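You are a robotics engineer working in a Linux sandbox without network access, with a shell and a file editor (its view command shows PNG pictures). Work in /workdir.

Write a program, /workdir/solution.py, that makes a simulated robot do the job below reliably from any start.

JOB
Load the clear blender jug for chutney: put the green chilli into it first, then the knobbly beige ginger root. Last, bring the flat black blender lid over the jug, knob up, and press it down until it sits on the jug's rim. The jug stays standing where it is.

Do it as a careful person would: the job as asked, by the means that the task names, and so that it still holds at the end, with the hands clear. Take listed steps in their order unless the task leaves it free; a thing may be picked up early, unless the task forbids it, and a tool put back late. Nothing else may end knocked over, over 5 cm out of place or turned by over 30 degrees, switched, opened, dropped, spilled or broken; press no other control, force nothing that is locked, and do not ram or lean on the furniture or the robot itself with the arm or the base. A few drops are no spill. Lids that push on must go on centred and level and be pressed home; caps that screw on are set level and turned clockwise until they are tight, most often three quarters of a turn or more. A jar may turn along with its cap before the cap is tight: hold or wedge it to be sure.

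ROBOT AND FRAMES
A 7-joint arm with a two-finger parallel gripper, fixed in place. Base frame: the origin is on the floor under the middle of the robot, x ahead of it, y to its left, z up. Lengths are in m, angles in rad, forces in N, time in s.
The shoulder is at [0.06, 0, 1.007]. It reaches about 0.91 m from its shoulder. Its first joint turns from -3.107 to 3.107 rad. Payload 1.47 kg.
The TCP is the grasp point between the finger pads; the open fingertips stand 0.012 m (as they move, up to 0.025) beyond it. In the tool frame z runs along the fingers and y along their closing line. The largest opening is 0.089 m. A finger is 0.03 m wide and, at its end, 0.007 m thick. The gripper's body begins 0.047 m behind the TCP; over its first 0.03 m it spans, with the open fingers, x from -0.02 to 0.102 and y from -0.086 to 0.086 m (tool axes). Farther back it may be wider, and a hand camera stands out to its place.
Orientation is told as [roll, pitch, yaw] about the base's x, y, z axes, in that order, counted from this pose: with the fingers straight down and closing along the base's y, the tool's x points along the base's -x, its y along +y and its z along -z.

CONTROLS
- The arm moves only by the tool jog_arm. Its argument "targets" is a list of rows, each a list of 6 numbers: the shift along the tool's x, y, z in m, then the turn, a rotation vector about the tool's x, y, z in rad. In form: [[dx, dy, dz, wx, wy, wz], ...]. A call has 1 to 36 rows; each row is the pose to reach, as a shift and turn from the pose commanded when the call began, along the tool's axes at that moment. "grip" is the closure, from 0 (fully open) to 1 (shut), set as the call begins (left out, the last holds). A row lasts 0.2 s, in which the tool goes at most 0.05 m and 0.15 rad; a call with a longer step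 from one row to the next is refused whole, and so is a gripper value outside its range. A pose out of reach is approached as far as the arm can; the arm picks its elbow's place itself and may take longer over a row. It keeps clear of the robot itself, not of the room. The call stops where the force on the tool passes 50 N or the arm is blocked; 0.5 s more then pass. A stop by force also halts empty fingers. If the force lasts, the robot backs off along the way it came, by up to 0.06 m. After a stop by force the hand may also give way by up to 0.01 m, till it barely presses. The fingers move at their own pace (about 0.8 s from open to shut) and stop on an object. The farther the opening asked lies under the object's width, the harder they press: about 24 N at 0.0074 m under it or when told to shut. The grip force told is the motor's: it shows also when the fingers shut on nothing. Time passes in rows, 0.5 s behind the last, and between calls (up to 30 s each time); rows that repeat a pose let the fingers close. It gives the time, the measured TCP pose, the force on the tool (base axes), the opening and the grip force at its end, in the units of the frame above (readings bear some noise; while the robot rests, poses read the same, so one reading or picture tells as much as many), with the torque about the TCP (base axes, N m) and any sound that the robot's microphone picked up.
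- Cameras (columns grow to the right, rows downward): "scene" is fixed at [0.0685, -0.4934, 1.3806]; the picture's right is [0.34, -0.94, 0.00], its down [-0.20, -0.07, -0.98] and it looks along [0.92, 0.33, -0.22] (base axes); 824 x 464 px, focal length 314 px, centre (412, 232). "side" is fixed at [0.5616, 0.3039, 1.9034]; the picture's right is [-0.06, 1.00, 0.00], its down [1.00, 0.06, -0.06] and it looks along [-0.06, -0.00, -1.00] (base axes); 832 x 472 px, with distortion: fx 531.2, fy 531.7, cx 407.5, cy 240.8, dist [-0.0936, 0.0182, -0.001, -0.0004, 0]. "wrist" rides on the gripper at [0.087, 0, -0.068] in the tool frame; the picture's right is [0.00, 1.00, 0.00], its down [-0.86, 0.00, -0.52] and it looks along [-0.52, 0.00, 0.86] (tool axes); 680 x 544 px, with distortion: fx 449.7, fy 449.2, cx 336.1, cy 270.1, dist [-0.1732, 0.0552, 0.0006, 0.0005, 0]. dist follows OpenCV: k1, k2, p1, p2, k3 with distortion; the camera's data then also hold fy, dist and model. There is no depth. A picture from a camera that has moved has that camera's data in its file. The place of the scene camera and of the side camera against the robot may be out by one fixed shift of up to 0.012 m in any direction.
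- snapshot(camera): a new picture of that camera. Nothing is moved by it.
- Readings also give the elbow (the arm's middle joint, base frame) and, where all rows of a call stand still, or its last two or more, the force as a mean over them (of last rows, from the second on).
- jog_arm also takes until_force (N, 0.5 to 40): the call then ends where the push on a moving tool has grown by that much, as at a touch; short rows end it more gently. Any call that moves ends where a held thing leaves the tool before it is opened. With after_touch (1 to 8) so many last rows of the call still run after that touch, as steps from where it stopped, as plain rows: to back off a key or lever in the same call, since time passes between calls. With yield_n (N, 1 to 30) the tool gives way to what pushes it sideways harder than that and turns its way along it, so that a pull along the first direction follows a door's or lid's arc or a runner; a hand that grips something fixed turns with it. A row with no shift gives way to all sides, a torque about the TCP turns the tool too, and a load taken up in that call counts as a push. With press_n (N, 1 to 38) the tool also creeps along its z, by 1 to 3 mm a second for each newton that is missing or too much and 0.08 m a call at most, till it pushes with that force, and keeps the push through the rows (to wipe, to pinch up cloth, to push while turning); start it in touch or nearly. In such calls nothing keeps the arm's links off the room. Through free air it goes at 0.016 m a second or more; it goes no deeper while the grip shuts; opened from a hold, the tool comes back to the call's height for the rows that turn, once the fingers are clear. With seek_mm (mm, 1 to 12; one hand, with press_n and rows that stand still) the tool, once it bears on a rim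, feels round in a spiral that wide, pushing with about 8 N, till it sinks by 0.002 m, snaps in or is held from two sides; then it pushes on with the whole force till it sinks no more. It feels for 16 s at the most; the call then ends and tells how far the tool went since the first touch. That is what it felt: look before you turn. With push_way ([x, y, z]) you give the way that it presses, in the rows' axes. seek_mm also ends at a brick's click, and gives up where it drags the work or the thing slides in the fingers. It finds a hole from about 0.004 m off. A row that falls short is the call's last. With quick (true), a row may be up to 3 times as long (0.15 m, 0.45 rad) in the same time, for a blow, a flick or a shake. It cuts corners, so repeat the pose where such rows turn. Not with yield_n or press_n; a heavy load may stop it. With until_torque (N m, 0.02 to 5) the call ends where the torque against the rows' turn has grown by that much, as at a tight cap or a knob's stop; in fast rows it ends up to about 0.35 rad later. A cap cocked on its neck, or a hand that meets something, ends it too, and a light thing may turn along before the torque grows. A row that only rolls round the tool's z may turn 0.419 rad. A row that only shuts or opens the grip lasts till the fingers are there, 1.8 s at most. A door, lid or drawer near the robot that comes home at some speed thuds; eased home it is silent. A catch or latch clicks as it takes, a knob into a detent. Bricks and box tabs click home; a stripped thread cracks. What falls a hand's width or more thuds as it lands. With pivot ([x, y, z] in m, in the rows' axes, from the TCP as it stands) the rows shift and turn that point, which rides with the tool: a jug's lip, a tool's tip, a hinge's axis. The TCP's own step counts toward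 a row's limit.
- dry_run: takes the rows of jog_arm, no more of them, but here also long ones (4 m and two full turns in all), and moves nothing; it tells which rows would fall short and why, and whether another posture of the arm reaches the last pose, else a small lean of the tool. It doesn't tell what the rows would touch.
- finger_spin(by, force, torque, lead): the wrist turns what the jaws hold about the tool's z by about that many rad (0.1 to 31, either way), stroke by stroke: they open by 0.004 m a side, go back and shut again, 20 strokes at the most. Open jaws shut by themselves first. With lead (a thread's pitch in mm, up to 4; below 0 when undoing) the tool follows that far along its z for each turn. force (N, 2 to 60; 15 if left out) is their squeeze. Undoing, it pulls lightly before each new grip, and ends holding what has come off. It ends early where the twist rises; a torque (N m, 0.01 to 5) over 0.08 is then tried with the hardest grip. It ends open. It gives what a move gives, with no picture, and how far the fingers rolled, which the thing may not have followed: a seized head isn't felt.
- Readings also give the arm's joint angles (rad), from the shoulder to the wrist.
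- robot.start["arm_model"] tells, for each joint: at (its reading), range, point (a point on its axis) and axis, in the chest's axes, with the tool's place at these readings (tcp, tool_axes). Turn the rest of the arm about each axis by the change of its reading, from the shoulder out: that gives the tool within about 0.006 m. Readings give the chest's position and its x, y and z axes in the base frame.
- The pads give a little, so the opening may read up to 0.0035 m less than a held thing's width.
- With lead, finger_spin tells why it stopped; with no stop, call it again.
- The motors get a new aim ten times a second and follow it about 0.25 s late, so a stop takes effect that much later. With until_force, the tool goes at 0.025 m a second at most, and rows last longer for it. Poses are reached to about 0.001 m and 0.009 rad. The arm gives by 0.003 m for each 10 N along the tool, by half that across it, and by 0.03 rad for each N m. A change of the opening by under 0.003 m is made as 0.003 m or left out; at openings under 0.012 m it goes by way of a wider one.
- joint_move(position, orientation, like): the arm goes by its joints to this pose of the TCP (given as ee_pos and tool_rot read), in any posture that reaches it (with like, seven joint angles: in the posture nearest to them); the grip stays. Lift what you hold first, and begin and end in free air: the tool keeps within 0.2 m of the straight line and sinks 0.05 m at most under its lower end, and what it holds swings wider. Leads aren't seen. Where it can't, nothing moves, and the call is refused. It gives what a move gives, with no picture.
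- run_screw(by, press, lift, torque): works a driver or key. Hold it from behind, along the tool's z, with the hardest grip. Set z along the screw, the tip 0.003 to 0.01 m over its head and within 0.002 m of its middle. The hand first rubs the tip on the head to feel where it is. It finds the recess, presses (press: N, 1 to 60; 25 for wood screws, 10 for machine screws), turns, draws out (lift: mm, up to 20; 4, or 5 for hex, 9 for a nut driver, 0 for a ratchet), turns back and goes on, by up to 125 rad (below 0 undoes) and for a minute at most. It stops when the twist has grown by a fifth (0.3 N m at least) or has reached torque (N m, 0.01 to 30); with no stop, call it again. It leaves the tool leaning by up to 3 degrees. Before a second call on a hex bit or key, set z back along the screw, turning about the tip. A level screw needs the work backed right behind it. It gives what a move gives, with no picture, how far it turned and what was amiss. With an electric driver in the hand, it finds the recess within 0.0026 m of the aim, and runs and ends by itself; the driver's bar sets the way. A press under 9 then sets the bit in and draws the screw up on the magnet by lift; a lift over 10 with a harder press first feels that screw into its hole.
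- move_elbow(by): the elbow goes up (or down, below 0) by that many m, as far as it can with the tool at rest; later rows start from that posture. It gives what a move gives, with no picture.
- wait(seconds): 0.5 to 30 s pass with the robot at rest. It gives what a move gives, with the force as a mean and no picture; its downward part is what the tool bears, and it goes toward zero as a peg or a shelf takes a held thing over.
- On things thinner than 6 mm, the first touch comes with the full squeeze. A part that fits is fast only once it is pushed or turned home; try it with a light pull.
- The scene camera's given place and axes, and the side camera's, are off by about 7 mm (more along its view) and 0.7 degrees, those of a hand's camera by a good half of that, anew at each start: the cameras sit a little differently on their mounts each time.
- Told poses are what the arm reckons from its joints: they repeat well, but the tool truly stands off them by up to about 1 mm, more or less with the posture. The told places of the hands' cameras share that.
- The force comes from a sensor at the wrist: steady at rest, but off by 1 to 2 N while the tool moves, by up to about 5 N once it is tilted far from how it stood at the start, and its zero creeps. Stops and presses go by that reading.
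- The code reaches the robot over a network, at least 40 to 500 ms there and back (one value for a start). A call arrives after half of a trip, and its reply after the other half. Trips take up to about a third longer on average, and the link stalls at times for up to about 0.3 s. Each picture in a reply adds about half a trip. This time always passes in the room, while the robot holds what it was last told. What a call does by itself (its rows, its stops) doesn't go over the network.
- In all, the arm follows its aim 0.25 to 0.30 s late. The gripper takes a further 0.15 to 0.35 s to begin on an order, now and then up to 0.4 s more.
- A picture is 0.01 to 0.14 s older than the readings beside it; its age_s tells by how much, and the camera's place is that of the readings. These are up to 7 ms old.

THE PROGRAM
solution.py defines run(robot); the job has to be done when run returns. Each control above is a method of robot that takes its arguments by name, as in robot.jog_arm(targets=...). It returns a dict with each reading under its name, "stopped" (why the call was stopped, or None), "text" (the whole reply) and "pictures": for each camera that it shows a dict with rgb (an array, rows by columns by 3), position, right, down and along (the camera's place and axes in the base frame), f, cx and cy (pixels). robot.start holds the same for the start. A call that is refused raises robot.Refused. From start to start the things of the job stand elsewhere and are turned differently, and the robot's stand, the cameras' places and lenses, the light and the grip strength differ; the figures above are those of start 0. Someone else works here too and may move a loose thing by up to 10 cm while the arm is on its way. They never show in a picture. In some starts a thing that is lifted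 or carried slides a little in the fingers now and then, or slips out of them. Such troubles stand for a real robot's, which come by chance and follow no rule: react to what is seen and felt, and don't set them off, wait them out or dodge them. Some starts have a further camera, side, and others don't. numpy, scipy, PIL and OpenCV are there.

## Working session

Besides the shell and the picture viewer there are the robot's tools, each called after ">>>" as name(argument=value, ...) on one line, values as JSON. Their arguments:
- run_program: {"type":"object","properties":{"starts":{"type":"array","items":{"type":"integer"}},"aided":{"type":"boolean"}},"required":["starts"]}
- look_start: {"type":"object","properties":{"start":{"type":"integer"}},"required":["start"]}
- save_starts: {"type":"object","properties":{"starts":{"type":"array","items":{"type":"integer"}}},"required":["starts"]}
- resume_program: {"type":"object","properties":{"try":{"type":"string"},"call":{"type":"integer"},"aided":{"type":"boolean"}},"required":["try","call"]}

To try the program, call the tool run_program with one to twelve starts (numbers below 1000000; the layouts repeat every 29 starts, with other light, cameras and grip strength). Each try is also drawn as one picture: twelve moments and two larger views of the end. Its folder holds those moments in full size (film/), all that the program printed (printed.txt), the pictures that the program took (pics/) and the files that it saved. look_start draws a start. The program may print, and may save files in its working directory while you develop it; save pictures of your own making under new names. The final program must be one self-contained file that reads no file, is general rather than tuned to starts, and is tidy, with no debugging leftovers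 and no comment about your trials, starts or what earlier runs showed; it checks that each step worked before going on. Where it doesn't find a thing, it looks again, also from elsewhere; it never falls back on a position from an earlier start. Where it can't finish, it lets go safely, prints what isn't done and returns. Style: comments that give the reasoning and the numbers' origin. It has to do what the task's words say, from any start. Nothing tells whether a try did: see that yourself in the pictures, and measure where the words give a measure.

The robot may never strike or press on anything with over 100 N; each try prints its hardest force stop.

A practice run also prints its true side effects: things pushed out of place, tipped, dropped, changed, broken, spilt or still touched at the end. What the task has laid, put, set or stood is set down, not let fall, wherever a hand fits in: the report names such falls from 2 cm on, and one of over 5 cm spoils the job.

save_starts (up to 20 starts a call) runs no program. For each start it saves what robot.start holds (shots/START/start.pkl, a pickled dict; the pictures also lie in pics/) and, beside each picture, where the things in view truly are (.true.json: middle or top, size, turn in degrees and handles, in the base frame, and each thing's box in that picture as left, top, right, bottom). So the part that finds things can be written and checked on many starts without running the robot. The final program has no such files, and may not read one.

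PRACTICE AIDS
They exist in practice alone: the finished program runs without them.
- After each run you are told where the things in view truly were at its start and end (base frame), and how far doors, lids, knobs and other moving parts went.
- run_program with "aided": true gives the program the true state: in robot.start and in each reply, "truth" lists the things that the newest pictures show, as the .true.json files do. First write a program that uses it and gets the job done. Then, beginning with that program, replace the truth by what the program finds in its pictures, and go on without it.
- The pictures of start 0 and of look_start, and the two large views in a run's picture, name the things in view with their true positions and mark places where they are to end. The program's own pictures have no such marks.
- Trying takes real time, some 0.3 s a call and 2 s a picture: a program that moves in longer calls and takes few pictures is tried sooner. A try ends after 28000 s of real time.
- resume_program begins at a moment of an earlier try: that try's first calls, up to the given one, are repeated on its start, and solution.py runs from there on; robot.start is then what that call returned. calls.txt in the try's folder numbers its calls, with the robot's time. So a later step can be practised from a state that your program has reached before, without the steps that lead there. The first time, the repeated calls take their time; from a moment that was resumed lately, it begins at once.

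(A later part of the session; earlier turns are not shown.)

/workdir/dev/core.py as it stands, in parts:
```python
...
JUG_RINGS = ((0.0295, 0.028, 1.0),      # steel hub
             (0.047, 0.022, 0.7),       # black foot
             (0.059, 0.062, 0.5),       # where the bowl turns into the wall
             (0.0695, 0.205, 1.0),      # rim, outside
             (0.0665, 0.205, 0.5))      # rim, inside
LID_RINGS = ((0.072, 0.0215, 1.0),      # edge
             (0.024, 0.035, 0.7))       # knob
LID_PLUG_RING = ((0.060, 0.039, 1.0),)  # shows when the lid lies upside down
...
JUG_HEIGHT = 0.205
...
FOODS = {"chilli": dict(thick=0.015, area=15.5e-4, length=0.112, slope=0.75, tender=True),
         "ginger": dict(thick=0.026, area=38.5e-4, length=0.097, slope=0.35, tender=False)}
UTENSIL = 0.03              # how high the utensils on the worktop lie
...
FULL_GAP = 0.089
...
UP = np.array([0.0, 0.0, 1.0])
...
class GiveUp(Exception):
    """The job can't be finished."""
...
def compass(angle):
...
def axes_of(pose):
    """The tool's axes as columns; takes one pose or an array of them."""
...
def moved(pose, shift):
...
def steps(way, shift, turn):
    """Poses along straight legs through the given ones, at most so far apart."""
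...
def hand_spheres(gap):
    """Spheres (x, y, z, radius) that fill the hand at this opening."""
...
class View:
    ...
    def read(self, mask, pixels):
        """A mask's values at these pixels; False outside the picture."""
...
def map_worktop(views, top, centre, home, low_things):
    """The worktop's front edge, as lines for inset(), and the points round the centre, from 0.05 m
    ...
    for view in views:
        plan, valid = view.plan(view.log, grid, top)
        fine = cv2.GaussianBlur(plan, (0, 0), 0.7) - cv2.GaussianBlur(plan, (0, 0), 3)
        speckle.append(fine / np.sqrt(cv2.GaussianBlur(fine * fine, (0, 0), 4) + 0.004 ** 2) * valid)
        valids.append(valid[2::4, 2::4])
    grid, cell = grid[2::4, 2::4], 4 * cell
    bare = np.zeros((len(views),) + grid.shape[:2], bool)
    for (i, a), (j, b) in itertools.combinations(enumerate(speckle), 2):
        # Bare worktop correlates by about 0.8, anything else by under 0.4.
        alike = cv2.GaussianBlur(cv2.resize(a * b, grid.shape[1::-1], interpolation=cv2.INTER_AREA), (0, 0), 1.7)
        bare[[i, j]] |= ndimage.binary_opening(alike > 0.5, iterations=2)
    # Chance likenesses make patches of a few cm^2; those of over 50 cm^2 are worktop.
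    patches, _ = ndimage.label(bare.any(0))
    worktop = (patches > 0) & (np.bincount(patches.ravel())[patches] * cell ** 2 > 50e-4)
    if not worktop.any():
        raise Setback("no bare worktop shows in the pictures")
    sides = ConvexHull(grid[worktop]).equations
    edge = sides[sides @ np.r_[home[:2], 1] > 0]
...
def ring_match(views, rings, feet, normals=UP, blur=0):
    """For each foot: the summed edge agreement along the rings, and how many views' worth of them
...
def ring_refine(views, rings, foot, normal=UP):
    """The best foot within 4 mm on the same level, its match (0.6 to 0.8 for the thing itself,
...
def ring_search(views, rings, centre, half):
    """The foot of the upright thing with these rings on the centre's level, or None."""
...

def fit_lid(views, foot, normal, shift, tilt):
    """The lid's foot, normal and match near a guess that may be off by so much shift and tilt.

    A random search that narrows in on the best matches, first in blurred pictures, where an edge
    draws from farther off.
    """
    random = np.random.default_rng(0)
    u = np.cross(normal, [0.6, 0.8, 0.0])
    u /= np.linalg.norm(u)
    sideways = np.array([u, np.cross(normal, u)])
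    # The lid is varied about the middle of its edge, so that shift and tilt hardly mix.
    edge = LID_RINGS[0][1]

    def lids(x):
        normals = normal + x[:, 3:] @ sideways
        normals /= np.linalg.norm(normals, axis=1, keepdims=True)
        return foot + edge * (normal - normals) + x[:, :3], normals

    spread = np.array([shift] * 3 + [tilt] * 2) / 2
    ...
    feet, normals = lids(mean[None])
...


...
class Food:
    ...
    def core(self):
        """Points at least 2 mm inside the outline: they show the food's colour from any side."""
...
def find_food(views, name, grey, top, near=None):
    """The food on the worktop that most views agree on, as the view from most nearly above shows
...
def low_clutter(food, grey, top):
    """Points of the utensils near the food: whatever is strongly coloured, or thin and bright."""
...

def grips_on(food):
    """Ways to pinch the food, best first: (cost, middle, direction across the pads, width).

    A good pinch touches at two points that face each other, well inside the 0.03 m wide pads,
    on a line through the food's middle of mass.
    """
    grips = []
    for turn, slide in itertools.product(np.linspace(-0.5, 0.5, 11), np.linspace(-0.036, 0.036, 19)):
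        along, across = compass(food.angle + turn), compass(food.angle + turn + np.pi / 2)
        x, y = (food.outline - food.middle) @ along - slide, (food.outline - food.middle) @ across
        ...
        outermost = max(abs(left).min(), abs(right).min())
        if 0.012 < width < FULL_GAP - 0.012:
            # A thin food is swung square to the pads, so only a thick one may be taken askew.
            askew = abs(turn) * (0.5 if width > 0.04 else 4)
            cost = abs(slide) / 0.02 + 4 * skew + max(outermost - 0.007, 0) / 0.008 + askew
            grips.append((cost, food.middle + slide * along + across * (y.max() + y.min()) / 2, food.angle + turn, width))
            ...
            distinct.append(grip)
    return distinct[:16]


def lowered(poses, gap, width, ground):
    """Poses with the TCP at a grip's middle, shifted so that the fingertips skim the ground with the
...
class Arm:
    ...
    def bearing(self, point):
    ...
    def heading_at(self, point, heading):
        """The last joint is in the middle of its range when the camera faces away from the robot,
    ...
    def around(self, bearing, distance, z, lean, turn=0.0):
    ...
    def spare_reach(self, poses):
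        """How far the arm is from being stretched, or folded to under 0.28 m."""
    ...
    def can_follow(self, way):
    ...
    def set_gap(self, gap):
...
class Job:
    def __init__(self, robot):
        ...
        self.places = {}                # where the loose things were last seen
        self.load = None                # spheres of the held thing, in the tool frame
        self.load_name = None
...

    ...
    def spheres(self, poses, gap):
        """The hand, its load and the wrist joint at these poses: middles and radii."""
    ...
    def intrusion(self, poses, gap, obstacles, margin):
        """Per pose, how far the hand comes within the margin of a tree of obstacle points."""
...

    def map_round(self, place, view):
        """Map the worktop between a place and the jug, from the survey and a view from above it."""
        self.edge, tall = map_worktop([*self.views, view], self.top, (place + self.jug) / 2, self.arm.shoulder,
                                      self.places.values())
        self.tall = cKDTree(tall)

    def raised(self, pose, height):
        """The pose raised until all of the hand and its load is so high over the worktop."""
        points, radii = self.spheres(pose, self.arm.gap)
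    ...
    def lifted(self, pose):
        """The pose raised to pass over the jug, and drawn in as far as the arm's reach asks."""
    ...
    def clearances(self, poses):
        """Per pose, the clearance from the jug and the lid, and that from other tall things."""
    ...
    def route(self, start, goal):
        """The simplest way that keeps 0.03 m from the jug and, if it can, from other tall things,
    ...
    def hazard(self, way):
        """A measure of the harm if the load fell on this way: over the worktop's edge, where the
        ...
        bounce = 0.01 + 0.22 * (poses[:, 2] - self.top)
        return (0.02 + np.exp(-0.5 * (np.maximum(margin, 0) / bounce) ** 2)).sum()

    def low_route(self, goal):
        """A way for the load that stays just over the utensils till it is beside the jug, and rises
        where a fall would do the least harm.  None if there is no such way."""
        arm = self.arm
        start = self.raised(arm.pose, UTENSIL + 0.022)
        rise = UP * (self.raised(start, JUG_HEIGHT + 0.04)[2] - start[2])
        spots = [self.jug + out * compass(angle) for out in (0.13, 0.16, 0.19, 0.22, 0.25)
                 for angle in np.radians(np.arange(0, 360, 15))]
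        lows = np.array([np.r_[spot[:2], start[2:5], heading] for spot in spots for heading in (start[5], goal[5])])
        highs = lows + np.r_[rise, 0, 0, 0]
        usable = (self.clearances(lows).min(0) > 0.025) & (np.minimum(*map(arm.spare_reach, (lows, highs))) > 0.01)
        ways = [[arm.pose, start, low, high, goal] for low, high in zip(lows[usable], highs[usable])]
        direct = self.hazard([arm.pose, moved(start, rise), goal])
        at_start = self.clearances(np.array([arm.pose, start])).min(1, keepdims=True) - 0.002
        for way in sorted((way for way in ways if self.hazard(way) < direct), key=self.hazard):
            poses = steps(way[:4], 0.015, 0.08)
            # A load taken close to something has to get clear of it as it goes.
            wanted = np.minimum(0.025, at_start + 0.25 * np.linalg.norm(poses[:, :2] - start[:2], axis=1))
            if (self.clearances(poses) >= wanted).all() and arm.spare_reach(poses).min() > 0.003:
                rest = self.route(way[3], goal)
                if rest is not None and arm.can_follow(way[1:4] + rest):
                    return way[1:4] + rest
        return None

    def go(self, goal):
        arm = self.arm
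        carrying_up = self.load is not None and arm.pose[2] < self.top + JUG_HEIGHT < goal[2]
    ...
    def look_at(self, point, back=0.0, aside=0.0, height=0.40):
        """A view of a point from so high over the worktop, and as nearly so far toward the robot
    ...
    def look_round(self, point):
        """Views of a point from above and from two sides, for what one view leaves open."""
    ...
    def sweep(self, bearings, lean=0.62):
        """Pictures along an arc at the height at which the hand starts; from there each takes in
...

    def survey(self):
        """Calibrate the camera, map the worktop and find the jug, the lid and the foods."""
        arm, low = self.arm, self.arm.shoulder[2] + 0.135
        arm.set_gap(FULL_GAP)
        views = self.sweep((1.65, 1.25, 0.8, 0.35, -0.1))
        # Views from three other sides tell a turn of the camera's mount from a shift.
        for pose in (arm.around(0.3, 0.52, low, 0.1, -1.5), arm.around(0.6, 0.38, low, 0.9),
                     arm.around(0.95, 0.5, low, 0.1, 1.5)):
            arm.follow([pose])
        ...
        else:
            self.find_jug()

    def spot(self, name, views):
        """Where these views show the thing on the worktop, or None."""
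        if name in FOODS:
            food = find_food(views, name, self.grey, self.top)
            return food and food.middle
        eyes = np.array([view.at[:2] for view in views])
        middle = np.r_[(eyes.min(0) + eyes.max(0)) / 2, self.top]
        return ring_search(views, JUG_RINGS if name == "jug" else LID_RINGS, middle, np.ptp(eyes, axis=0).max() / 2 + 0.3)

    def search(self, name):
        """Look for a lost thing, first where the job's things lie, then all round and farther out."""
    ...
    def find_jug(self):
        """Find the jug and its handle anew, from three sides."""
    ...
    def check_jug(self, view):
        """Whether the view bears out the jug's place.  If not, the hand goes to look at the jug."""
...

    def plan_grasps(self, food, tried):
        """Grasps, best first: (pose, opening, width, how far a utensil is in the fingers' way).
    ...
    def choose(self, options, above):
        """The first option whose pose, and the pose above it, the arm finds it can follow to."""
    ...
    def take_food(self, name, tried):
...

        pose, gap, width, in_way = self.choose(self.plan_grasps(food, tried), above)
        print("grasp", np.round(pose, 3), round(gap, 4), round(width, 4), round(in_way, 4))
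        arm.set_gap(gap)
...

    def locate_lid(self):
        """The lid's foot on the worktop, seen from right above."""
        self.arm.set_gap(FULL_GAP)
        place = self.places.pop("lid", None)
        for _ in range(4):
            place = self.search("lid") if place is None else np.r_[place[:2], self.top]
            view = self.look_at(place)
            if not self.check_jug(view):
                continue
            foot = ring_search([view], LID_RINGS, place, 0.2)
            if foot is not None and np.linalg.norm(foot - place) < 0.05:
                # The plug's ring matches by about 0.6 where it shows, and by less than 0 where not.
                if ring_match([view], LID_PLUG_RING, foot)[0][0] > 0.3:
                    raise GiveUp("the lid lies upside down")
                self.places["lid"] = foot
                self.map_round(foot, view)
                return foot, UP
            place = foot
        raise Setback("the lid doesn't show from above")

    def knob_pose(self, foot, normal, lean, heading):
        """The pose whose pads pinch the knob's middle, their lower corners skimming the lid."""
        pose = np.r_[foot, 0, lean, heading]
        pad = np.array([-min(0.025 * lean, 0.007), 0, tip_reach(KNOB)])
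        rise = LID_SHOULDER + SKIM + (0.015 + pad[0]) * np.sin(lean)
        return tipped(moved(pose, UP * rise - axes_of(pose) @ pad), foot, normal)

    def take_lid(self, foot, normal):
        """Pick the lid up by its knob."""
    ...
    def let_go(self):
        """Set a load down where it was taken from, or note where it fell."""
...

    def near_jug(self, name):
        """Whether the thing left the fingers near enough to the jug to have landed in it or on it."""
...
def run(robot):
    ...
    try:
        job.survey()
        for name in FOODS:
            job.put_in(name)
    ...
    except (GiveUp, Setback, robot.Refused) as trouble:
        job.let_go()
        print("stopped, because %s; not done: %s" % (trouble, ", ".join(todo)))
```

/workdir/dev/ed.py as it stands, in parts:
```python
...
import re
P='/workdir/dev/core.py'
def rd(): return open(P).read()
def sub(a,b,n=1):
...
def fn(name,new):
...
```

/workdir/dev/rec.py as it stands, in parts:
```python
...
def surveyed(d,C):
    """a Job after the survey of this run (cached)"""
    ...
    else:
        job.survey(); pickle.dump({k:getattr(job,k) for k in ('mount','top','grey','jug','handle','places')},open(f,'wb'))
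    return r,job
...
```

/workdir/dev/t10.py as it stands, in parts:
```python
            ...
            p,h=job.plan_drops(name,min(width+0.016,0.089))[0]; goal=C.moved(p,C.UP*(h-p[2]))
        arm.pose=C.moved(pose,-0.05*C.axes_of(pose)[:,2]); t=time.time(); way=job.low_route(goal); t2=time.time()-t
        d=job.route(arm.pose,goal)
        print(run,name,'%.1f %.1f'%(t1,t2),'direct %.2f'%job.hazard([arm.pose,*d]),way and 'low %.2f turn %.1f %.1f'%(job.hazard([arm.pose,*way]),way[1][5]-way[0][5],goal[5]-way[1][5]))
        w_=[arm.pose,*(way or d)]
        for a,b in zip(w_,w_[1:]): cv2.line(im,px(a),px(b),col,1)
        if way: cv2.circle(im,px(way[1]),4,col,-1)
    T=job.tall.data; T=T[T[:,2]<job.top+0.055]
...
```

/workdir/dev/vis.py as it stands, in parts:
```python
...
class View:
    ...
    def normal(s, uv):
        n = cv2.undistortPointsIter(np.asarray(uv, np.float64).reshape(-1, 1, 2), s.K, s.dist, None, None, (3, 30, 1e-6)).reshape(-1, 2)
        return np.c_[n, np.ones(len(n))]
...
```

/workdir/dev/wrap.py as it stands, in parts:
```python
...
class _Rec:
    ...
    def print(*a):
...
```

View /workdir/v/a.png

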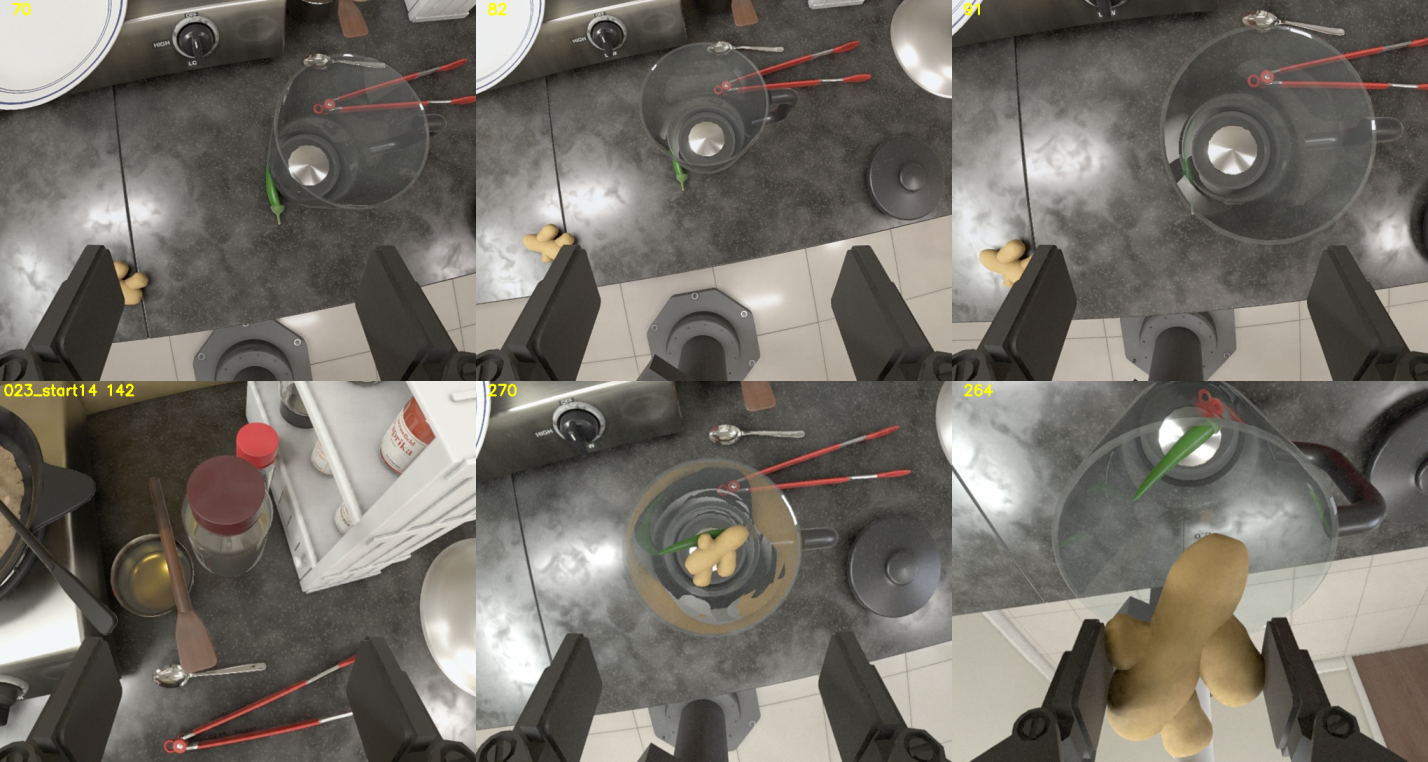

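```bash
cd /workdir/dev && cat > p2.py <<'E'
from ed import *
fn("low_route",'''
    def low_route(self, goal):
        """A way for the load that stays just over the utensils till it is beside the jug, and rises
        where a fall would do the least harm.  None if no such way beats rising on the spot."""
        arm = self.arm
        start = self.raised(arm.pose, UTENSIL + 0.022)
        rise = UP * (self.raised(start, JUG_HEIGHT + 0.04)[2] - start[2])
        x, y, _ = start[:3] - self.jug
        begin, ways = (np.hypot(x, y), np.arctan2(y, x), start[5]), []
        for out, swing, heading in itertools.product((0.13, 0.16, 0.19, 0.22), np.linspace(-1.6, 1.6, 17), (start[5], goal[5])):
            # The low part curves round the jug.
            low = [np.r_[(self.jug + r * compass(a))[:2], start[2:5], h]
                   for r, a, h in np.linspace(begin, (out, begin[1] + swing, heading), 4)]
            ways.append([arm.pose, *low, moved(low[-1], rise)])
        hazards = np.array([self.hazard([*way, goal]) for way in ways])
        at_start = self.clearances(np.array([arm.pose, start])).min(1, keepdims=True) - 0.002
        for k in np.argsort(hazards)[:(hazards < self.hazard([arm.pose, moved(start, rise), goal])).sum()]:
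            poses = steps(ways[k], 0.02, 0.1)
            # A load taken close to something has to get clear of it as it goes.
            wanted = np.minimum(0.025, at_start + 0.2 * np.linalg.norm(poses[:, :2] - start[:2], axis=1))
            if arm.spare_reach(poses).min() > 0.003 and (self.clearances(poses) >= wanted).all():
                rest = self.route(poses[-1], goal)
                if rest is not None and arm.can_follow(ways[k][1:] + rest):
                    return ways[k][1:] + rest
        return None
''')
sub("return (0.02 + np.exp(-0.5 * (np.maximum(margin, 0) / bounce) ** 2)).sum()","""# The first term makes every row high up count a little, wherever it is.
        return (6 * bounce ** 2 + np.exp(-0.5 * (np.maximum(margin, 0) / bounce) ** 2)).sum()""")
E
python3 p2.py; sed -i 's/        d=job.route(arm.pose,goal)/        d=job.route(arm.pose,goal)\n        if d is None: print("NO ROUTE",arm.pose.round(2),goal.round(2),job.clearances(np.array([arm.pose,goal])),arm.spare_reach(np.array([arm.pose,goal]))); continue/; s/job.hazard(\[arm.pose,\*way\]),way\[1\]\[5\]-way\[0\]\[5\],goal\[5\]-way\[1\]\[5\]/job.hazard([arm.pose,*way]),way[3][5]-way[0][5],goal[5]-way[3][5]/; s/px(way\[1\]),4/px(way[3]),4/' t10.py; python3 t10.py 019_start17 019_start19 019_start24 019_start26 018_start10 018_start12
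```

```text
019_start17 chilli 1.4 0.1 direct 0.33 low 0.30 turn 0.1 0.0
019_start17 ginger 1.2 0.5 direct 0.63 low 0.29 turn -2.1 0.0
019_start17 lid 1.2 0.2 direct 0.55 low 0.30 turn 0.7 0.0
019_start19 chilli 1.2 0.1 direct 0.47 low 0.31 turn -0.7 0.0
019_start19 ginger 1.2 0.1 direct 0.34 low 0.22 turn -0.5 0.0
019_start19 lid 1.3 1.1 direct 1.11 low 0.43 turn 0.0 0.9
019_start24 chilli 1.3 0.1 direct 0.57 low 0.33 turn -0.9 0.0
019_start24 ginger 1.3 0.6 direct 0.43 low 0.27 turn -1.0 0.0
019_start24 lid 1.2 0.1 direct 0.42 low 0.29 turn 0.0 0.4
019_start26 chilli 1.3 2.4 direct 0.67 None
019_start26 ginger 2.3 0.3 direct 0.38 low 0.26 turn -0.9 0.0
019_start26 lid 1.6 0.6 direct 0.93 low 0.36 turn 0.0 0.6
018_start10 chilli 1.2 0.3 direct 1.30 low 0.85 turn 0.0 0.9
018_start10 ginger 1.2 0.1 direct 0.35 low 0.28 turn 0.4 0.0
018_start10 lid 1.4 0.4 direct 0.50 low 0.32 turn 0.0 0.5
018_start12 chilli 1.2 0.1 direct 0.70 low 0.35 turn -1.5 0.0
NO ROUTE [0.26 0.66 0.87 0.   0.15 1.98] [ 0.54  0.4   1.07  0.   -0.35 -0.71] [[0.20702699 0.02      ]
 [0.01004262 0.032     ]] [0.05004527 0.00889126]
018_start12 lid 1.2 0.8 direct 0.52 low 0.31 turn 0.0 0.5
```

View /workdir/v/a.png

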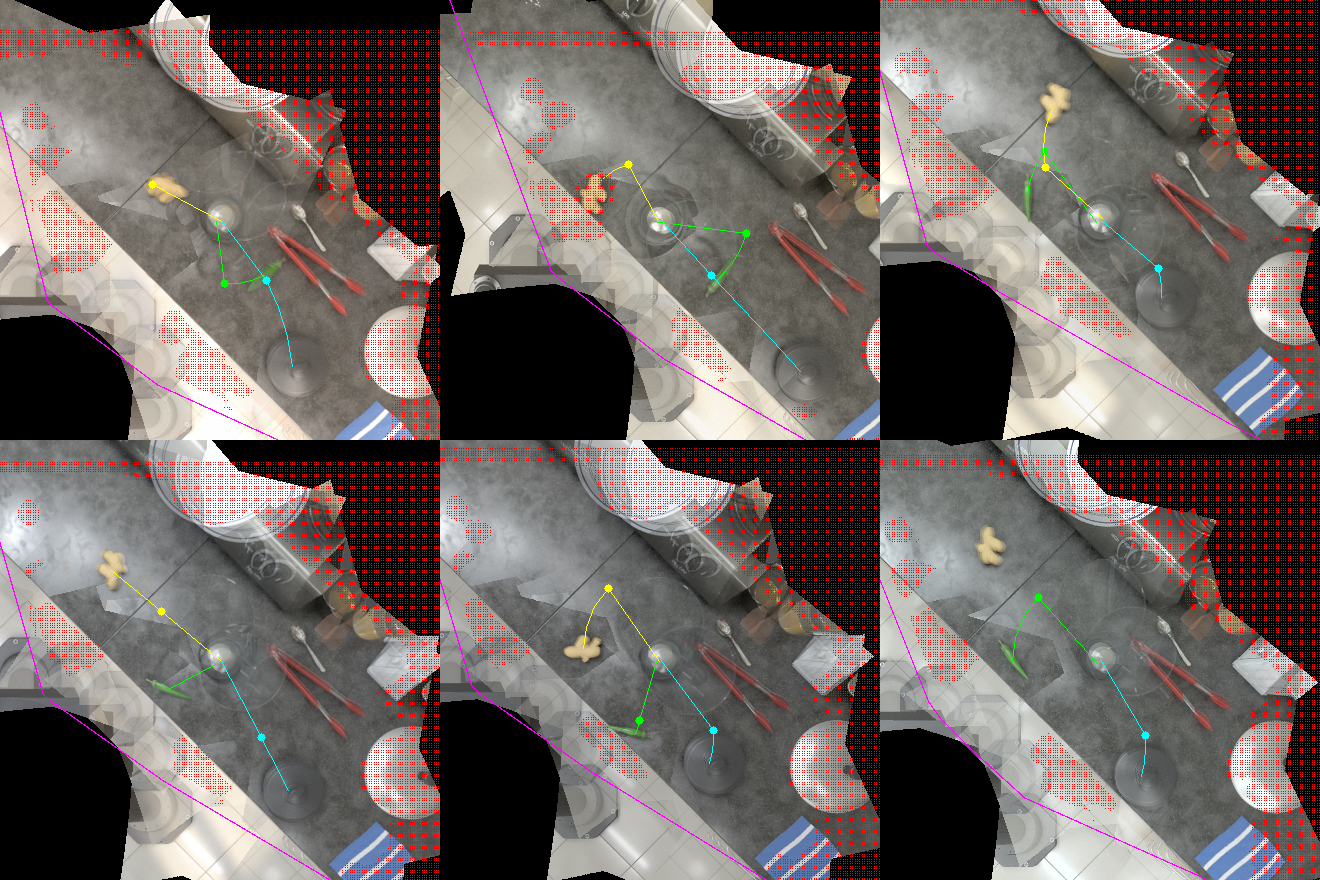

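```bash
cd /workdir/dev && cat > p3.py <<'E'
from ed import *
sub("""        # Bare worktop correlates by about 0.8, anything else by under 0.4.
""","""        if np.linalg.norm(views[i].at - views[j].at) < 0.06:
            continue                            # from one place, everything looks alike
        # Bare worktop correlates by about 0.8, anything else by under 0.4.
""")
E
python3 p3.py; python3 t10.py 019_start17 019_start19 019_start24 019_start26 018_start10 018_start12
```

```text
019_start17 chilli 1.4 0.2 direct 0.38 low 0.37 turn 0.1 0.0
019_start17 ginger 1.9 0.5 direct 0.84 low 0.61 turn -2.1 0.0
019_start17 lid 1.2 0.3 direct 2.53 low 0.42 turn 0.0 0.7
019_start19 chilli 1.2 0.3 direct 3.91 low 1.47 turn -0.7 0.0
019_start19 ginger 1.3 0.8 direct 7.76 None
019_start19 lid 1.3 2.0 direct 5.18 None
019_start24 chilli 1.2 0.2 direct 10.78 low 1.95 turn -0.9 0.0
019_start24 ginger 1.6 0.7 direct 1.45 low 0.78 turn -0.7 0.0
019_start24 lid 1.2 0.2 direct 2.90 low 1.36 turn 0.0 0.4
019_start26 chilli 1.3 0.7 direct 7.07 low 2.59 turn 1.1 0.0
019_start26 ginger 1.3 0.6 direct 0.74 low 0.62 turn -0.9 0.0
019_start26 lid 1.2 0.6 direct 3.18 low 1.14 turn 0.6 0.0
018_start10 chilli 1.2 0.7 direct 8.14 low 3.50 turn 0.9 0.0
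018_start10 ginger 1.3 0.4 direct 1.97 low 0.47 turn 0.4 0.0
018_start10 lid 1.3 0.3 direct 1.57 low 0.50 turn 0.0 0.5
018_start12 chilli 1.2 0.1 direct 7.77 low 1.02 turn -1.5 0.0
NO ROUTE [0.26 0.66 0.87 0.   0.15 1.98] [ 0.54  0.4   1.07  0.   -0.35 -0.71] [[0.20702699 0.02      ]
 [0.01004262 0.032     ]] [0.05004527 0.00889126]
018_start12 lid 1.3 0.3 direct 3.29 low 0.72 turn 0.0 0.5
```

View /workdir/v/a.png

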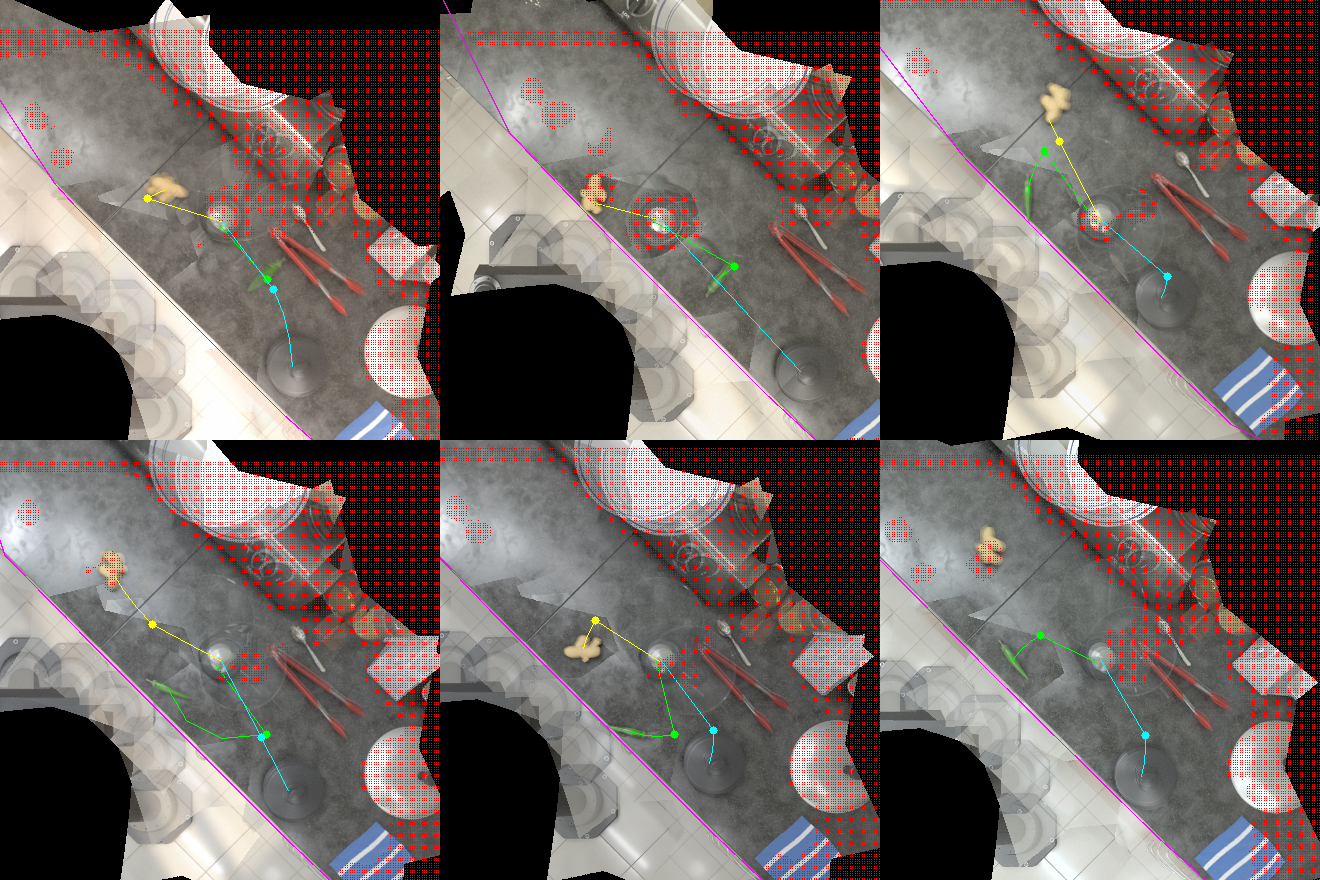

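```bash
cd /workdir/dev && cat > p4.py <<'E'
from ed import *
fn("map_round",'''
    def map_round(self, place, view):
        """Map the worktop between a place and the jug, from the survey and a view from above it."""
        self.low_places += self.places.values()
        self.edge, tall = map_worktop([*self.views, view], self.top, (place + self.jug) / 2, self.arm.shoulder,
                                      self.low_places)
        self.tall = cKDTree(tall)
''')
sub("""        self.load = None                # spheres of""","""        self.low_places = []            # all places where they lay, and hid the worktop in a picture
        self.load = None                # spheres of""")
sub("""            self.find_jug()

    def spot""","""            self.find_jug()
        self.low_places = list(self.places.values())

    def spot""")
E
python3 p4.py; cp core.py /tmp/c.py; python3 - <<'E'
import re
s=open('/workdir/dev/core.py').read()
s=s.replace("""            if arm.spare_reach(poses).min() > 0.003 and (self""","""            d=self.clearances(poses)-wanted; print(' ',round(hazards[k],1),(ways[k][-1]-np.r_[self.jug,0,0,0]).round(2)[[0,1,5]],arm.spare_reach(poses).min().round(3),d.min(1).round(3),d.argmin(1),len(poses)) if k%7==0 else 0
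            if arm.spare_reach(poses).min() > 0.003 and (self""")
open('/workdir/dev/core.py','w').write(s)
E
python3 t10.py 019_start19 | tail -42; cp /tmp/c.py core.py
```

```text
  0.8 [0.18 0.13 0.23] -0.043 [ 0.004 -0.043] [ 3 14] 27
  0.9 [0.14 0.07 0.23] 0.017 [-0.02  -0.043] [ 9 11] 24
  1.0 [ 0.19 -0.03  0.23] 0.045 [-0.011 -0.041] [9 9] 20
  1.4 [0.15 0.11 0.96] -0.017 [-0.005 -0.043] [ 4 15] 26
  1.4 [ 0.12 -0.04  0.23] 0.097 [-0.045 -0.03 ] [8 9] 20
019_start19 chilli 1.2 0.8 direct 3.91 low 1.47 turn -0.7 0.0
  1.2 [0.05 0.15 0.93] 0.029 [-0.024 -0.036] [13 12] 26
  1.2 [0.02 0.22 0.93] 0.029 [-0.003 -0.036] [15 13] 26
  1.3 [-0.04  0.12  0.93] 0.029 [-0.034 -0.035] [12  8] 20
  1.3 [0.02 0.19 1.44] 0.029 [-0.012 -0.036] [14 14] 26
  1.4 [0.04 0.12 1.44] 0.029 [-0.053 -0.04 ] [13 15] 25
  1.6 [-0.09  0.17  0.93] 0.029 [ 0.005 -0.032] [1 7] 20
  2.0 [-0.08  0.14  1.44] 0.029 [-0.019 -0.02 ] [9 8] 20
  2.4 [-0.14  0.17  1.44] 0.029 [ 0.005 -0.032] [ 0 12] 19
  4.8 [-0.12  0.06  1.44] 0.029 [-0.045 -0.025] [6 6] 14
  5.0 [-0.14  0.07  0.93] 0.029 [-0.005  0.001] [10  6] 17
019_start19 ginger 1.1 1.3 direct 7.76 None
  0.7 [0.18 0.12 0.93] -0.025 [ 0.052 -0.037] [37 30] 41
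  0.7 [0.15 0.06 0.93] 0.034 [-0.017 -0.035] [31 33] 39
  0.8 [ 0.19 -0.04  0.93] 0.065 [-0.028 -0.02 ] [24 19] 32
  0.8 [0.16 0.1  0.01] -0.008 [ 0.022 -0.037] [37 18] 41
  0.9 [ 0.22 -0.    0.01] 0.019 [ 0.005 -0.036] [25 27] 33
  1.0 [0.12 0.05 0.01] 0.049 [-0.038 -0.035] [36 32] 40
  1.0 [ 0.12 -0.05  0.93] 0.094 [-0.046 -0.036] [25 26] 33
  1.2 [ 0.16 -0.04  0.01] 0.077 [-0.042 -0.035] [23 25] 33
  2.6 [ 0.15 -0.16  0.93] 0.094 [ 0.036 -0.007] [18  1] 26
  3.2 [ 0.13 -0.14  0.01] 0.094 [ 0.009 -0.006] [21  2] 29
  4.1 [ 0.08 -0.14  0.93] 0.091 [-0.008 -0.014] [27 20] 31
  4.8 [ 0.07 -0.11  0.01] 0.094 [-0.038 -0.033] [28 22] 32
019_start19 lid 1.2 4.3 direct 5.18 None
```

```bash
cd /workdir/dev && cat > p5.py <<'E'
from ed import *
sub("""            # A load taken close to something has to get clear of it as it goes.
            wanted = np.minimum(0.025, at_start + 0.2 * np.linalg.norm(poses[:, :2] - start[:2], axis=1))
""","""            # A load taken close to something has to get clear of it as it goes.  Tall things need
            # less margin than the jug, since they are mapped too large.
            wanted = np.minimum([[0.025], [0.01]], at_start + 0.2 * np.linalg.norm(poses[:, :2] - start[:2], axis=1))
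""")
sub("def grips_on(food):","def grips_on(food, cramped):")
sub("""    on a line through the food's middle of mass.
""","""    on a line through the food's middle of mass.  In a cramped place its ends will do.
""")
sub("""    for turn, slide in itertools.product(np.linspace(-0.5, 0.5, 11), np.linspace(-0.036, 0.036, 19)):
""","""    turns, slides = (1.5, 0.06) if cramped else (0.5, 0.036)
    for turn, slide in itertools.product(np.arange(-turns, turns + 0.05, 0.1), np.arange(-slides, slides + 0.002, 0.004)):
""")
sub("if 0.012 < width < FULL_GAP - 0.012:","if 0.01 < width < FULL_GAP - 0.012 and skew < 0.5:")
sub("    return distinct[:16]","    return distinct[:70 if cramped else 16]")
fn("plan_grasps",'''
    def plan_grasps(self, food, tried, cramped):
        """Grasps, best first: (pose, opening, width, how far a utensil is in the fingers' way).

        Upright ones hold best; the hand leans only to reach far out or to keep clear of things.
        """
        arm, thick = self.arm, FOODS[food.name]["thick"]
        ground = food.middle[2] - thick / 2
        low = cKDTree(low_clutter(food, self.grey, ground))
        leans = np.linspace(-0.6, 1.2, 13) if cramped else np.linspace(-0.45, 0.9, 10)
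        options = []
        for (cost, middle, angle, width), slack in itertools.product(grips_on(food, cramped), (0.02, 0.008)):
            gap = min(width + slack, FULL_GAP)
            poses = np.array([np.r_[middle, roll, lean, arm.heading_at(middle, angle + flip)] for roll, lean, flip in
                              itertools.product(np.linspace(-0.2, 0.2, 5), leans, (0, np.pi))])
            poses, bite = lowered(poses, gap, width, ground)
            above = np.c_[poses[:, :3] - 0.05 * axes_of(poses)[:, :, 2], poses[:, 3:]]
            reach = np.minimum(arm.spare_reach(poses), arm.spare_reach(above))
            turn = abs(poses[:, 5] - arm.bearing(middle))
            room = np.minimum(self.room(poses, gap), self.room(above, gap))
            # The costs are weighed so that 1 is as bad as a grip 0.02 m off the food's middle.
            costs = (cost + 0.7 * (slack < 0.01) + 4 * poses[:, 4] ** 2 + 10 * abs(poses[:, 3])
                     + 0.2 * turn + 3 * np.maximum(turn - 2.3, 0)
                     + np.maximum(0.02 - reach, 0) / 0.01 + np.maximum(0.02 - room, 0) / 0.005)
            for pose, blame in tried:
                costs += blame * (abs(poses[:, 4:] - pose[4:]) < [0.2, 0.6]).all(1)
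            usable = (bite > 0.002) & (reach > 0.004) & (turn < 2.9) & (room > 0.004)
            if not usable.any():
                continue
            poses, above, costs = poses[usable], above[usable], costs[usable]
            crowded = np.maximum(*(self.intrusion(p, gap, self.tall, 0.01) for p in (poses, above)))
            in_way = self.intrusion(poses, gap, low, 0.001)
            costs += crowded / 0.005 + np.minimum(in_way / 0.001, 3)
            usable = (in_way < 0.001) | (slack < 0.01)
            options += [(costs[k], poses[k], gap, width, in_way[k]) for k in np.flatnonzero(usable)]
        return [option[1:] for option in sorted(options, key=lambda option: option[0])]
''')
sub("""        pose, gap, width, in_way = self.choose(self.plan_grasps(food, tried), above)
""","""        # Close to the jug or the lid, or after a failure, many more grasps are weighed.
        cramped = bool(tried) or self.room(np.r_[food.middle, 0, 0, food.angle], 0.03)[0] < 0
        pose, gap, width, in_way = self.choose(self.plan_grasps(food, tried, cramped), above)
""")
E
python3 p5.py; cat > t11.py <<'E'
from rec import *
import itertools,copy,time
C=core(); r,job=surveyed('023_start16',C); arm=job.arm
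job.low_places=list(job.places.values()); job.map_round(job.jug,job.views[2])
job.places={}
for lean in (-0.6,-0.45,0.9,1.05,1.2):
    for roll in (0,0.2):
        p,b=C.lowered(np.array([[0.5,0,job.top+0.008,roll,lean,0]]),0.03,0.015,job.top); pts,rad=job.spheres(p,0.03); hs=C.hand_spheres(0.03)
        low=(pts[0,:,2]-rad)-job.top; far=np.r_[hs[:,2]<-0.03,True]; print(lean,roll,b.round(4),low[far].min().round(4))
for name in C.FOODS:
    f0=C.find_food(job.views,name,job.grey,job.top)
    for side,rot in itertools.product((1.7,3.1,-2.2),np.arange(0,6.28,1.3)):
        f=copy.copy(f0); out=C.compass(arm.bearing(job.jug)+side)
        a=rot+arm.bearing(job.jug)+side-f0.angle; R=C.Rotation.from_rotvec([0,0,a]).as_matrix()
        o=(f0.outline-f0.middle)@R.T
        for d in np.arange(0.14,0.03,-0.001):
            if np.linalg.norm((o+d*out)[:,:2],axis=1).min()<0.048: break
        f.middle=job.jug+d*out+[0,0,C.FOODS[name]['thick']/2]; f.outline=o+f.middle; f.angle=f0.angle+a
        t=time.time(); o=job.plan_grasps(f,[],True)
        print(name,side,round(rot,1),round(d,3),len(o),'%.1fs'%(time.time()-t),o and ('slide %.3f'%np.linalg.norm((o[0][0][:3]-f.middle)[:2]),o[0][0][3:].round(2).tolist(),round(o[0][2],3),round(o[0][3],4)))
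E
python3 t11.py | sed 's/np.float64//g'
```

```text
-0.6 0 [0.0065] 0.0256
-0.6 0.2 [0.0032] 0.0272
-0.45 0 [0.0065] 0.0438
-0.45 0.2 [0.0029] 0.0455
0.9 0 [0.0065] 0.0314
0.9 0.2 [0.004] 0.0325
1.05 0 [0.0065] 0.0138
1.05 0.2 [0.0045] 0.0159
1.2 0 [0.0065] -0.0021
1.2 0.2 [0.0051] -0.0015
chilli 1.7 0.0 0.109 3176 5.1s ('slide 0.010', [0.0, -0.3, 2.3], (0.022), (0.0))
chilli 1.7 1.3 0.059 552 3.6s ('slide 0.037', [0.0, -0.6, 2.2], (0.055), (0.0))
chilli 1.7 2.6 0.085 1409 4.1s ('slide 0.019', [0.1, -0.45, 1.76], (0.019), (0.0))
chilli 1.7 3.9 0.076 1475 4.0s ('slide 0.030', [0.0, -0.45, 3.06], (0.016), (0.0))
chilli 1.7 5.2 0.062 491 3.6s ('slide 0.042', [0.0, -0.6, 2.51], (0.047), (0.0))
chilli 3.1 0.0 0.109 2053 4.1s ('slide 0.042', [0.0, 0.15, 1.86], (0.047), (0.0))
chilli 3.1 1.3 0.059 614 3.5s ('slide 0.056', [0.0, -0.6, -1.29], (0.015), (0.0))
chilli 3.1 2.6 0.085 1152 3.9s ('slide 0.018', [0.0, -0.45, 3.16], (0.019), (0.0))
chilli 3.1 3.9 0.076 1054 3.7s ('slide 0.030', [0.0, -0.45, -1.83], (0.016), (0.0))
chilli 3.1 5.2 0.062 794 3.7s ('slide 0.056', [0.0, -0.6, 2.61], (0.015), (0.0))
chilli -2.2 0.0 0.109 2902 4.5s ('slide 0.010', [0.0, -0.3, -1.6], (0.022), (0.0))
chilli -2.2 1.3 0.059 370 3.3s ('slide 0.037', [0.0, -0.6, -1.7], (0.055), (0.0))
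chilli -2.2 2.6 0.085 1539 3.8s ('slide 0.018', [0.0, -0.45, -2.14], (0.019), (0.0))
chilli -2.2 3.9 0.076 1039 3.6s ('slide 0.046', [0.0, -0.3, -2.14], (0.049), (0.0))
chilli -2.2 5.2 0.062 532 3.4s ('slide 0.042', [0.0, -0.6, -1.39], (0.047), (0.0))
ginger 1.7 0.0 0.092 2444 4.7s ('slide 0.011', [0.0, -0.6, 2.2], (0.074), (0.0))
ginger 1.7 1.3 0.084 1462 4.0s ('slide 0.047', [0.0, -0.15, 2.5], (0.067), (0.0))
ginger 1.7 2.6 0.097 2905 5.0s ('slide 0.011', [0.0, -0.45, 1.66], (0.074), (0.0))
ginger 1.7 3.9 0.083 1776 4.2s ('slide 0.041', [0.0, -0.3, 2.66], (0.051), (0.0))
ginger 1.7 5.2 0.102 2293 4.9s ('slide 0.006', [0.0, -0.45, 1.71], (0.076), (0.0))
ginger 3.1 0.0 0.092 1003 4.4s ('slide 0.040', [0.0, -0.15, -1.69], (0.045), (0.0))
ginger 3.1 1.3 0.084 1223 4.4s ('slide 0.053', [0.0, -0.3, 2.66], (0.045), (0.0))
ginger 3.1 2.6 0.097 1854 5.0s ('slide 0.038', [0.0, -0.15, 2.76], (0.051), (0.0))
ginger 3.1 3.9 0.083 646 3.8s ('slide 0.042', [0.0, -0.3, 2.96], (0.06), (0.0))
ginger 3.1 5.2 0.102 2308 5.4s ('slide 0.016', [0.0, -0.3, 2.81], (0.057), (0.0))
ginger -2.2 0.0 0.092 2170 4.2s ('slide 0.017', [0.0, -0.45, -1.4], (0.057), (0.0))
ginger -2.2 1.3 0.084 942 3.6s ('slide 0.047', [0.0, -0.15, -1.4], (0.067), (0.0))
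ginger -2.2 2.6 0.097 2638 4.4s ('slide 0.012', [0.0, -0.45, -1.54], (0.077), (0.0))
ginger -2.2 3.9 0.083 1497 3.9s ('slide 0.041', [0.0, -0.3, -1.24], (0.051), (0.0))
ginger -2.2 5.2 0.102 1773 4.1s ('slide 0.006', [0.0, -0.45, -2.19], (0.076), (0.0))
```

```bash
cd /workdir/dev && cat > p6.py <<'E'
from ed import *
sub("""    grips = []
    turns, slides = (1.5, 0.06) if cramped else (0.5, 0.036)
""","""    # A slim food is swung square to the pads, so only a stout one may be taken well askew.
    grips, stout = [], food.area / food.length > 0.025
    turns, slides = 1.5 if cramped and stout else 0.5, 0.06 if cramped else 0.036
""")
sub("""            # A thin food is swung square to the pads, so only a thick one may be taken askew.
            askew = abs(turn) * (0.5 if width > 0.04 else 4)
""","""            askew = abs(turn) * (0.5 if stout and width > 0.04 else 4)
""")
sub("""        leans = np.linspace(-0.6, 1.2, 13) if cramped else np.linspace(-0.45, 0.9, 10)
""","""        # Beyond the wider range of leans, the camera or the wrist would meet the worktop.
        leans = np.linspace(-0.6, 1.05, 12) if cramped else np.linspace(-0.45, 0.9, 10)
""")
fn("spot",'''
    def spot(self, name, views):
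        """Where these views show the thing on the worktop, or None."""
        if name in FOODS:
            food = find_food(views, name, self.grey, self.top)
            return food and food.middle
        eyes = np.array([view.at[:2] for view in views])
        middle, half = np.r_[(eyes.min(0) + eyes.max(0)) / 2, self.top], np.ptp(eyes, axis=0).max() / 2 + 0.3
        return ring_search(views, JUG_RINGS, middle, half) if name == "jug" else find_lid(views, middle, half)
''')
sub('''def fit_lid(views''','''def find_lid(views, centre, half):
    """The foot of a lid that lies on the centre's level, or partly on a utensil, or None."""
    for rise in (0, 0.005, 0.01, 0.015):
        foot = ring_search(views, LID_RINGS, centre + rise * UP, half)
        if foot is not None:
            return foot
    return None


def fit_lid(views''')
fn("locate_lid",'''
    def locate_lid(self):
        """The foot and the normal of the lid on the worktop."""
        self.arm.set_gap(FULL_GAP)
        place = self.places.pop("lid", None)
        for _ in range(5):
            place = self.search("lid") if place is None else place
            view = self.look_at(place)
            if not self.check_jug(view):
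                continue
            near, place = place, find_lid([view], np.r_[place[:2], self.top], 0.2)
            if place is None or np.linalg.norm((place - near)[:2]) > 0.05:
                continue
            # The plug's ring matches by about 0.6 where it shows, and by less than 0 where not.
            if ring_match([view], LID_PLUG_RING, place)[0][0] > 0.3:
                raise GiveUp("the lid lies upside down")
            normal = UP
            print("lid match", place - self.top * UP, ring_refine([view], LID_RINGS, place)[1])
            if place[2] > self.top + 0.001 or ring_refine([view], LID_RINGS, place)[1] < 0.6:
                foot, tilted, match = fit_lid([view, *self.look_round(place)], place, UP, 0.015, 0.2)
                print("lid fit", foot - self.top * UP, tilted, match)
                if foot[2] > self.top + 0.002:
                    place, normal = foot, tilted
            self.places["lid"] = place
            self.map_round(place, view)
            return place, normal
        raise GiveUp("the lid doesn't show from above")
''')
sub('''        job.survey()
''','''        job.get_ready()
''')
sub('''    def spot(self, name, views):''','''    def get_ready(self):
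        """Survey, and do it over if that fails."""
        for shift in (0, 0.2, -0.2):
            try:
                return self.survey(shift)
            except Setback as setback:
                print(setback)
        raise GiveUp("the worktop couldn't be surveyed")

    def spot(self, name, views):''')
sub('''    def survey(self):
        """Calibrate the camera, map the worktop and find the jug, the lid and the foods."""''','''    def survey(self, shift):
        """Calibrate the camera and find the jug, the lid and the foods; shift turns all bearings."""''')
sub("views = self.sweep((1.65, 1.25, 0.8, 0.35, -0.1))","views = self.sweep(np.array([1.65, 1.25, 0.8, 0.35, -0.1]) + shift)")
sub("""        for pose in (arm.around(0.3, 0.52, low, 0.1, -1.5), arm.around(0.6, 0.38, low, 0.9),
                     arm.around(0.95, 0.5, low, 0.1, 1.5)):""","""        for pose in (arm.around(0.3 + shift, 0.52, low, 0.1, -1.5), arm.around(0.6 + shift, 0.38, low, 0.9),
                     arm.around(0.95 + shift, 0.5, low, 0.1, 1.5)):""")
sub('''    def near_jug(self, name):''','''    def withdraw(self):
        """Leave off: put a load back, open the hand and raise it over everything."""
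        try:
            self.let_go()
            if self.load is None and self.top is not None:
                self.go(self.lifted(self.arm.pose))
                self.arm.set_gap(FULL_GAP)
        except (Setback, self.robot.Refused) as trouble:
            print(trouble)

    def near_jug(self, name):''')
sub('''        job.let_go()
        print("stopped''','''        job.withdraw()
        print("stopped''')
E
python3 p6.py; sed -i 's/job.survey();/job.survey(0);/' rec.py; cd ..; cat dev/core.py dev/wrap.py > solution.py; python3 -c "import solution"
```

```text
(no output)
```

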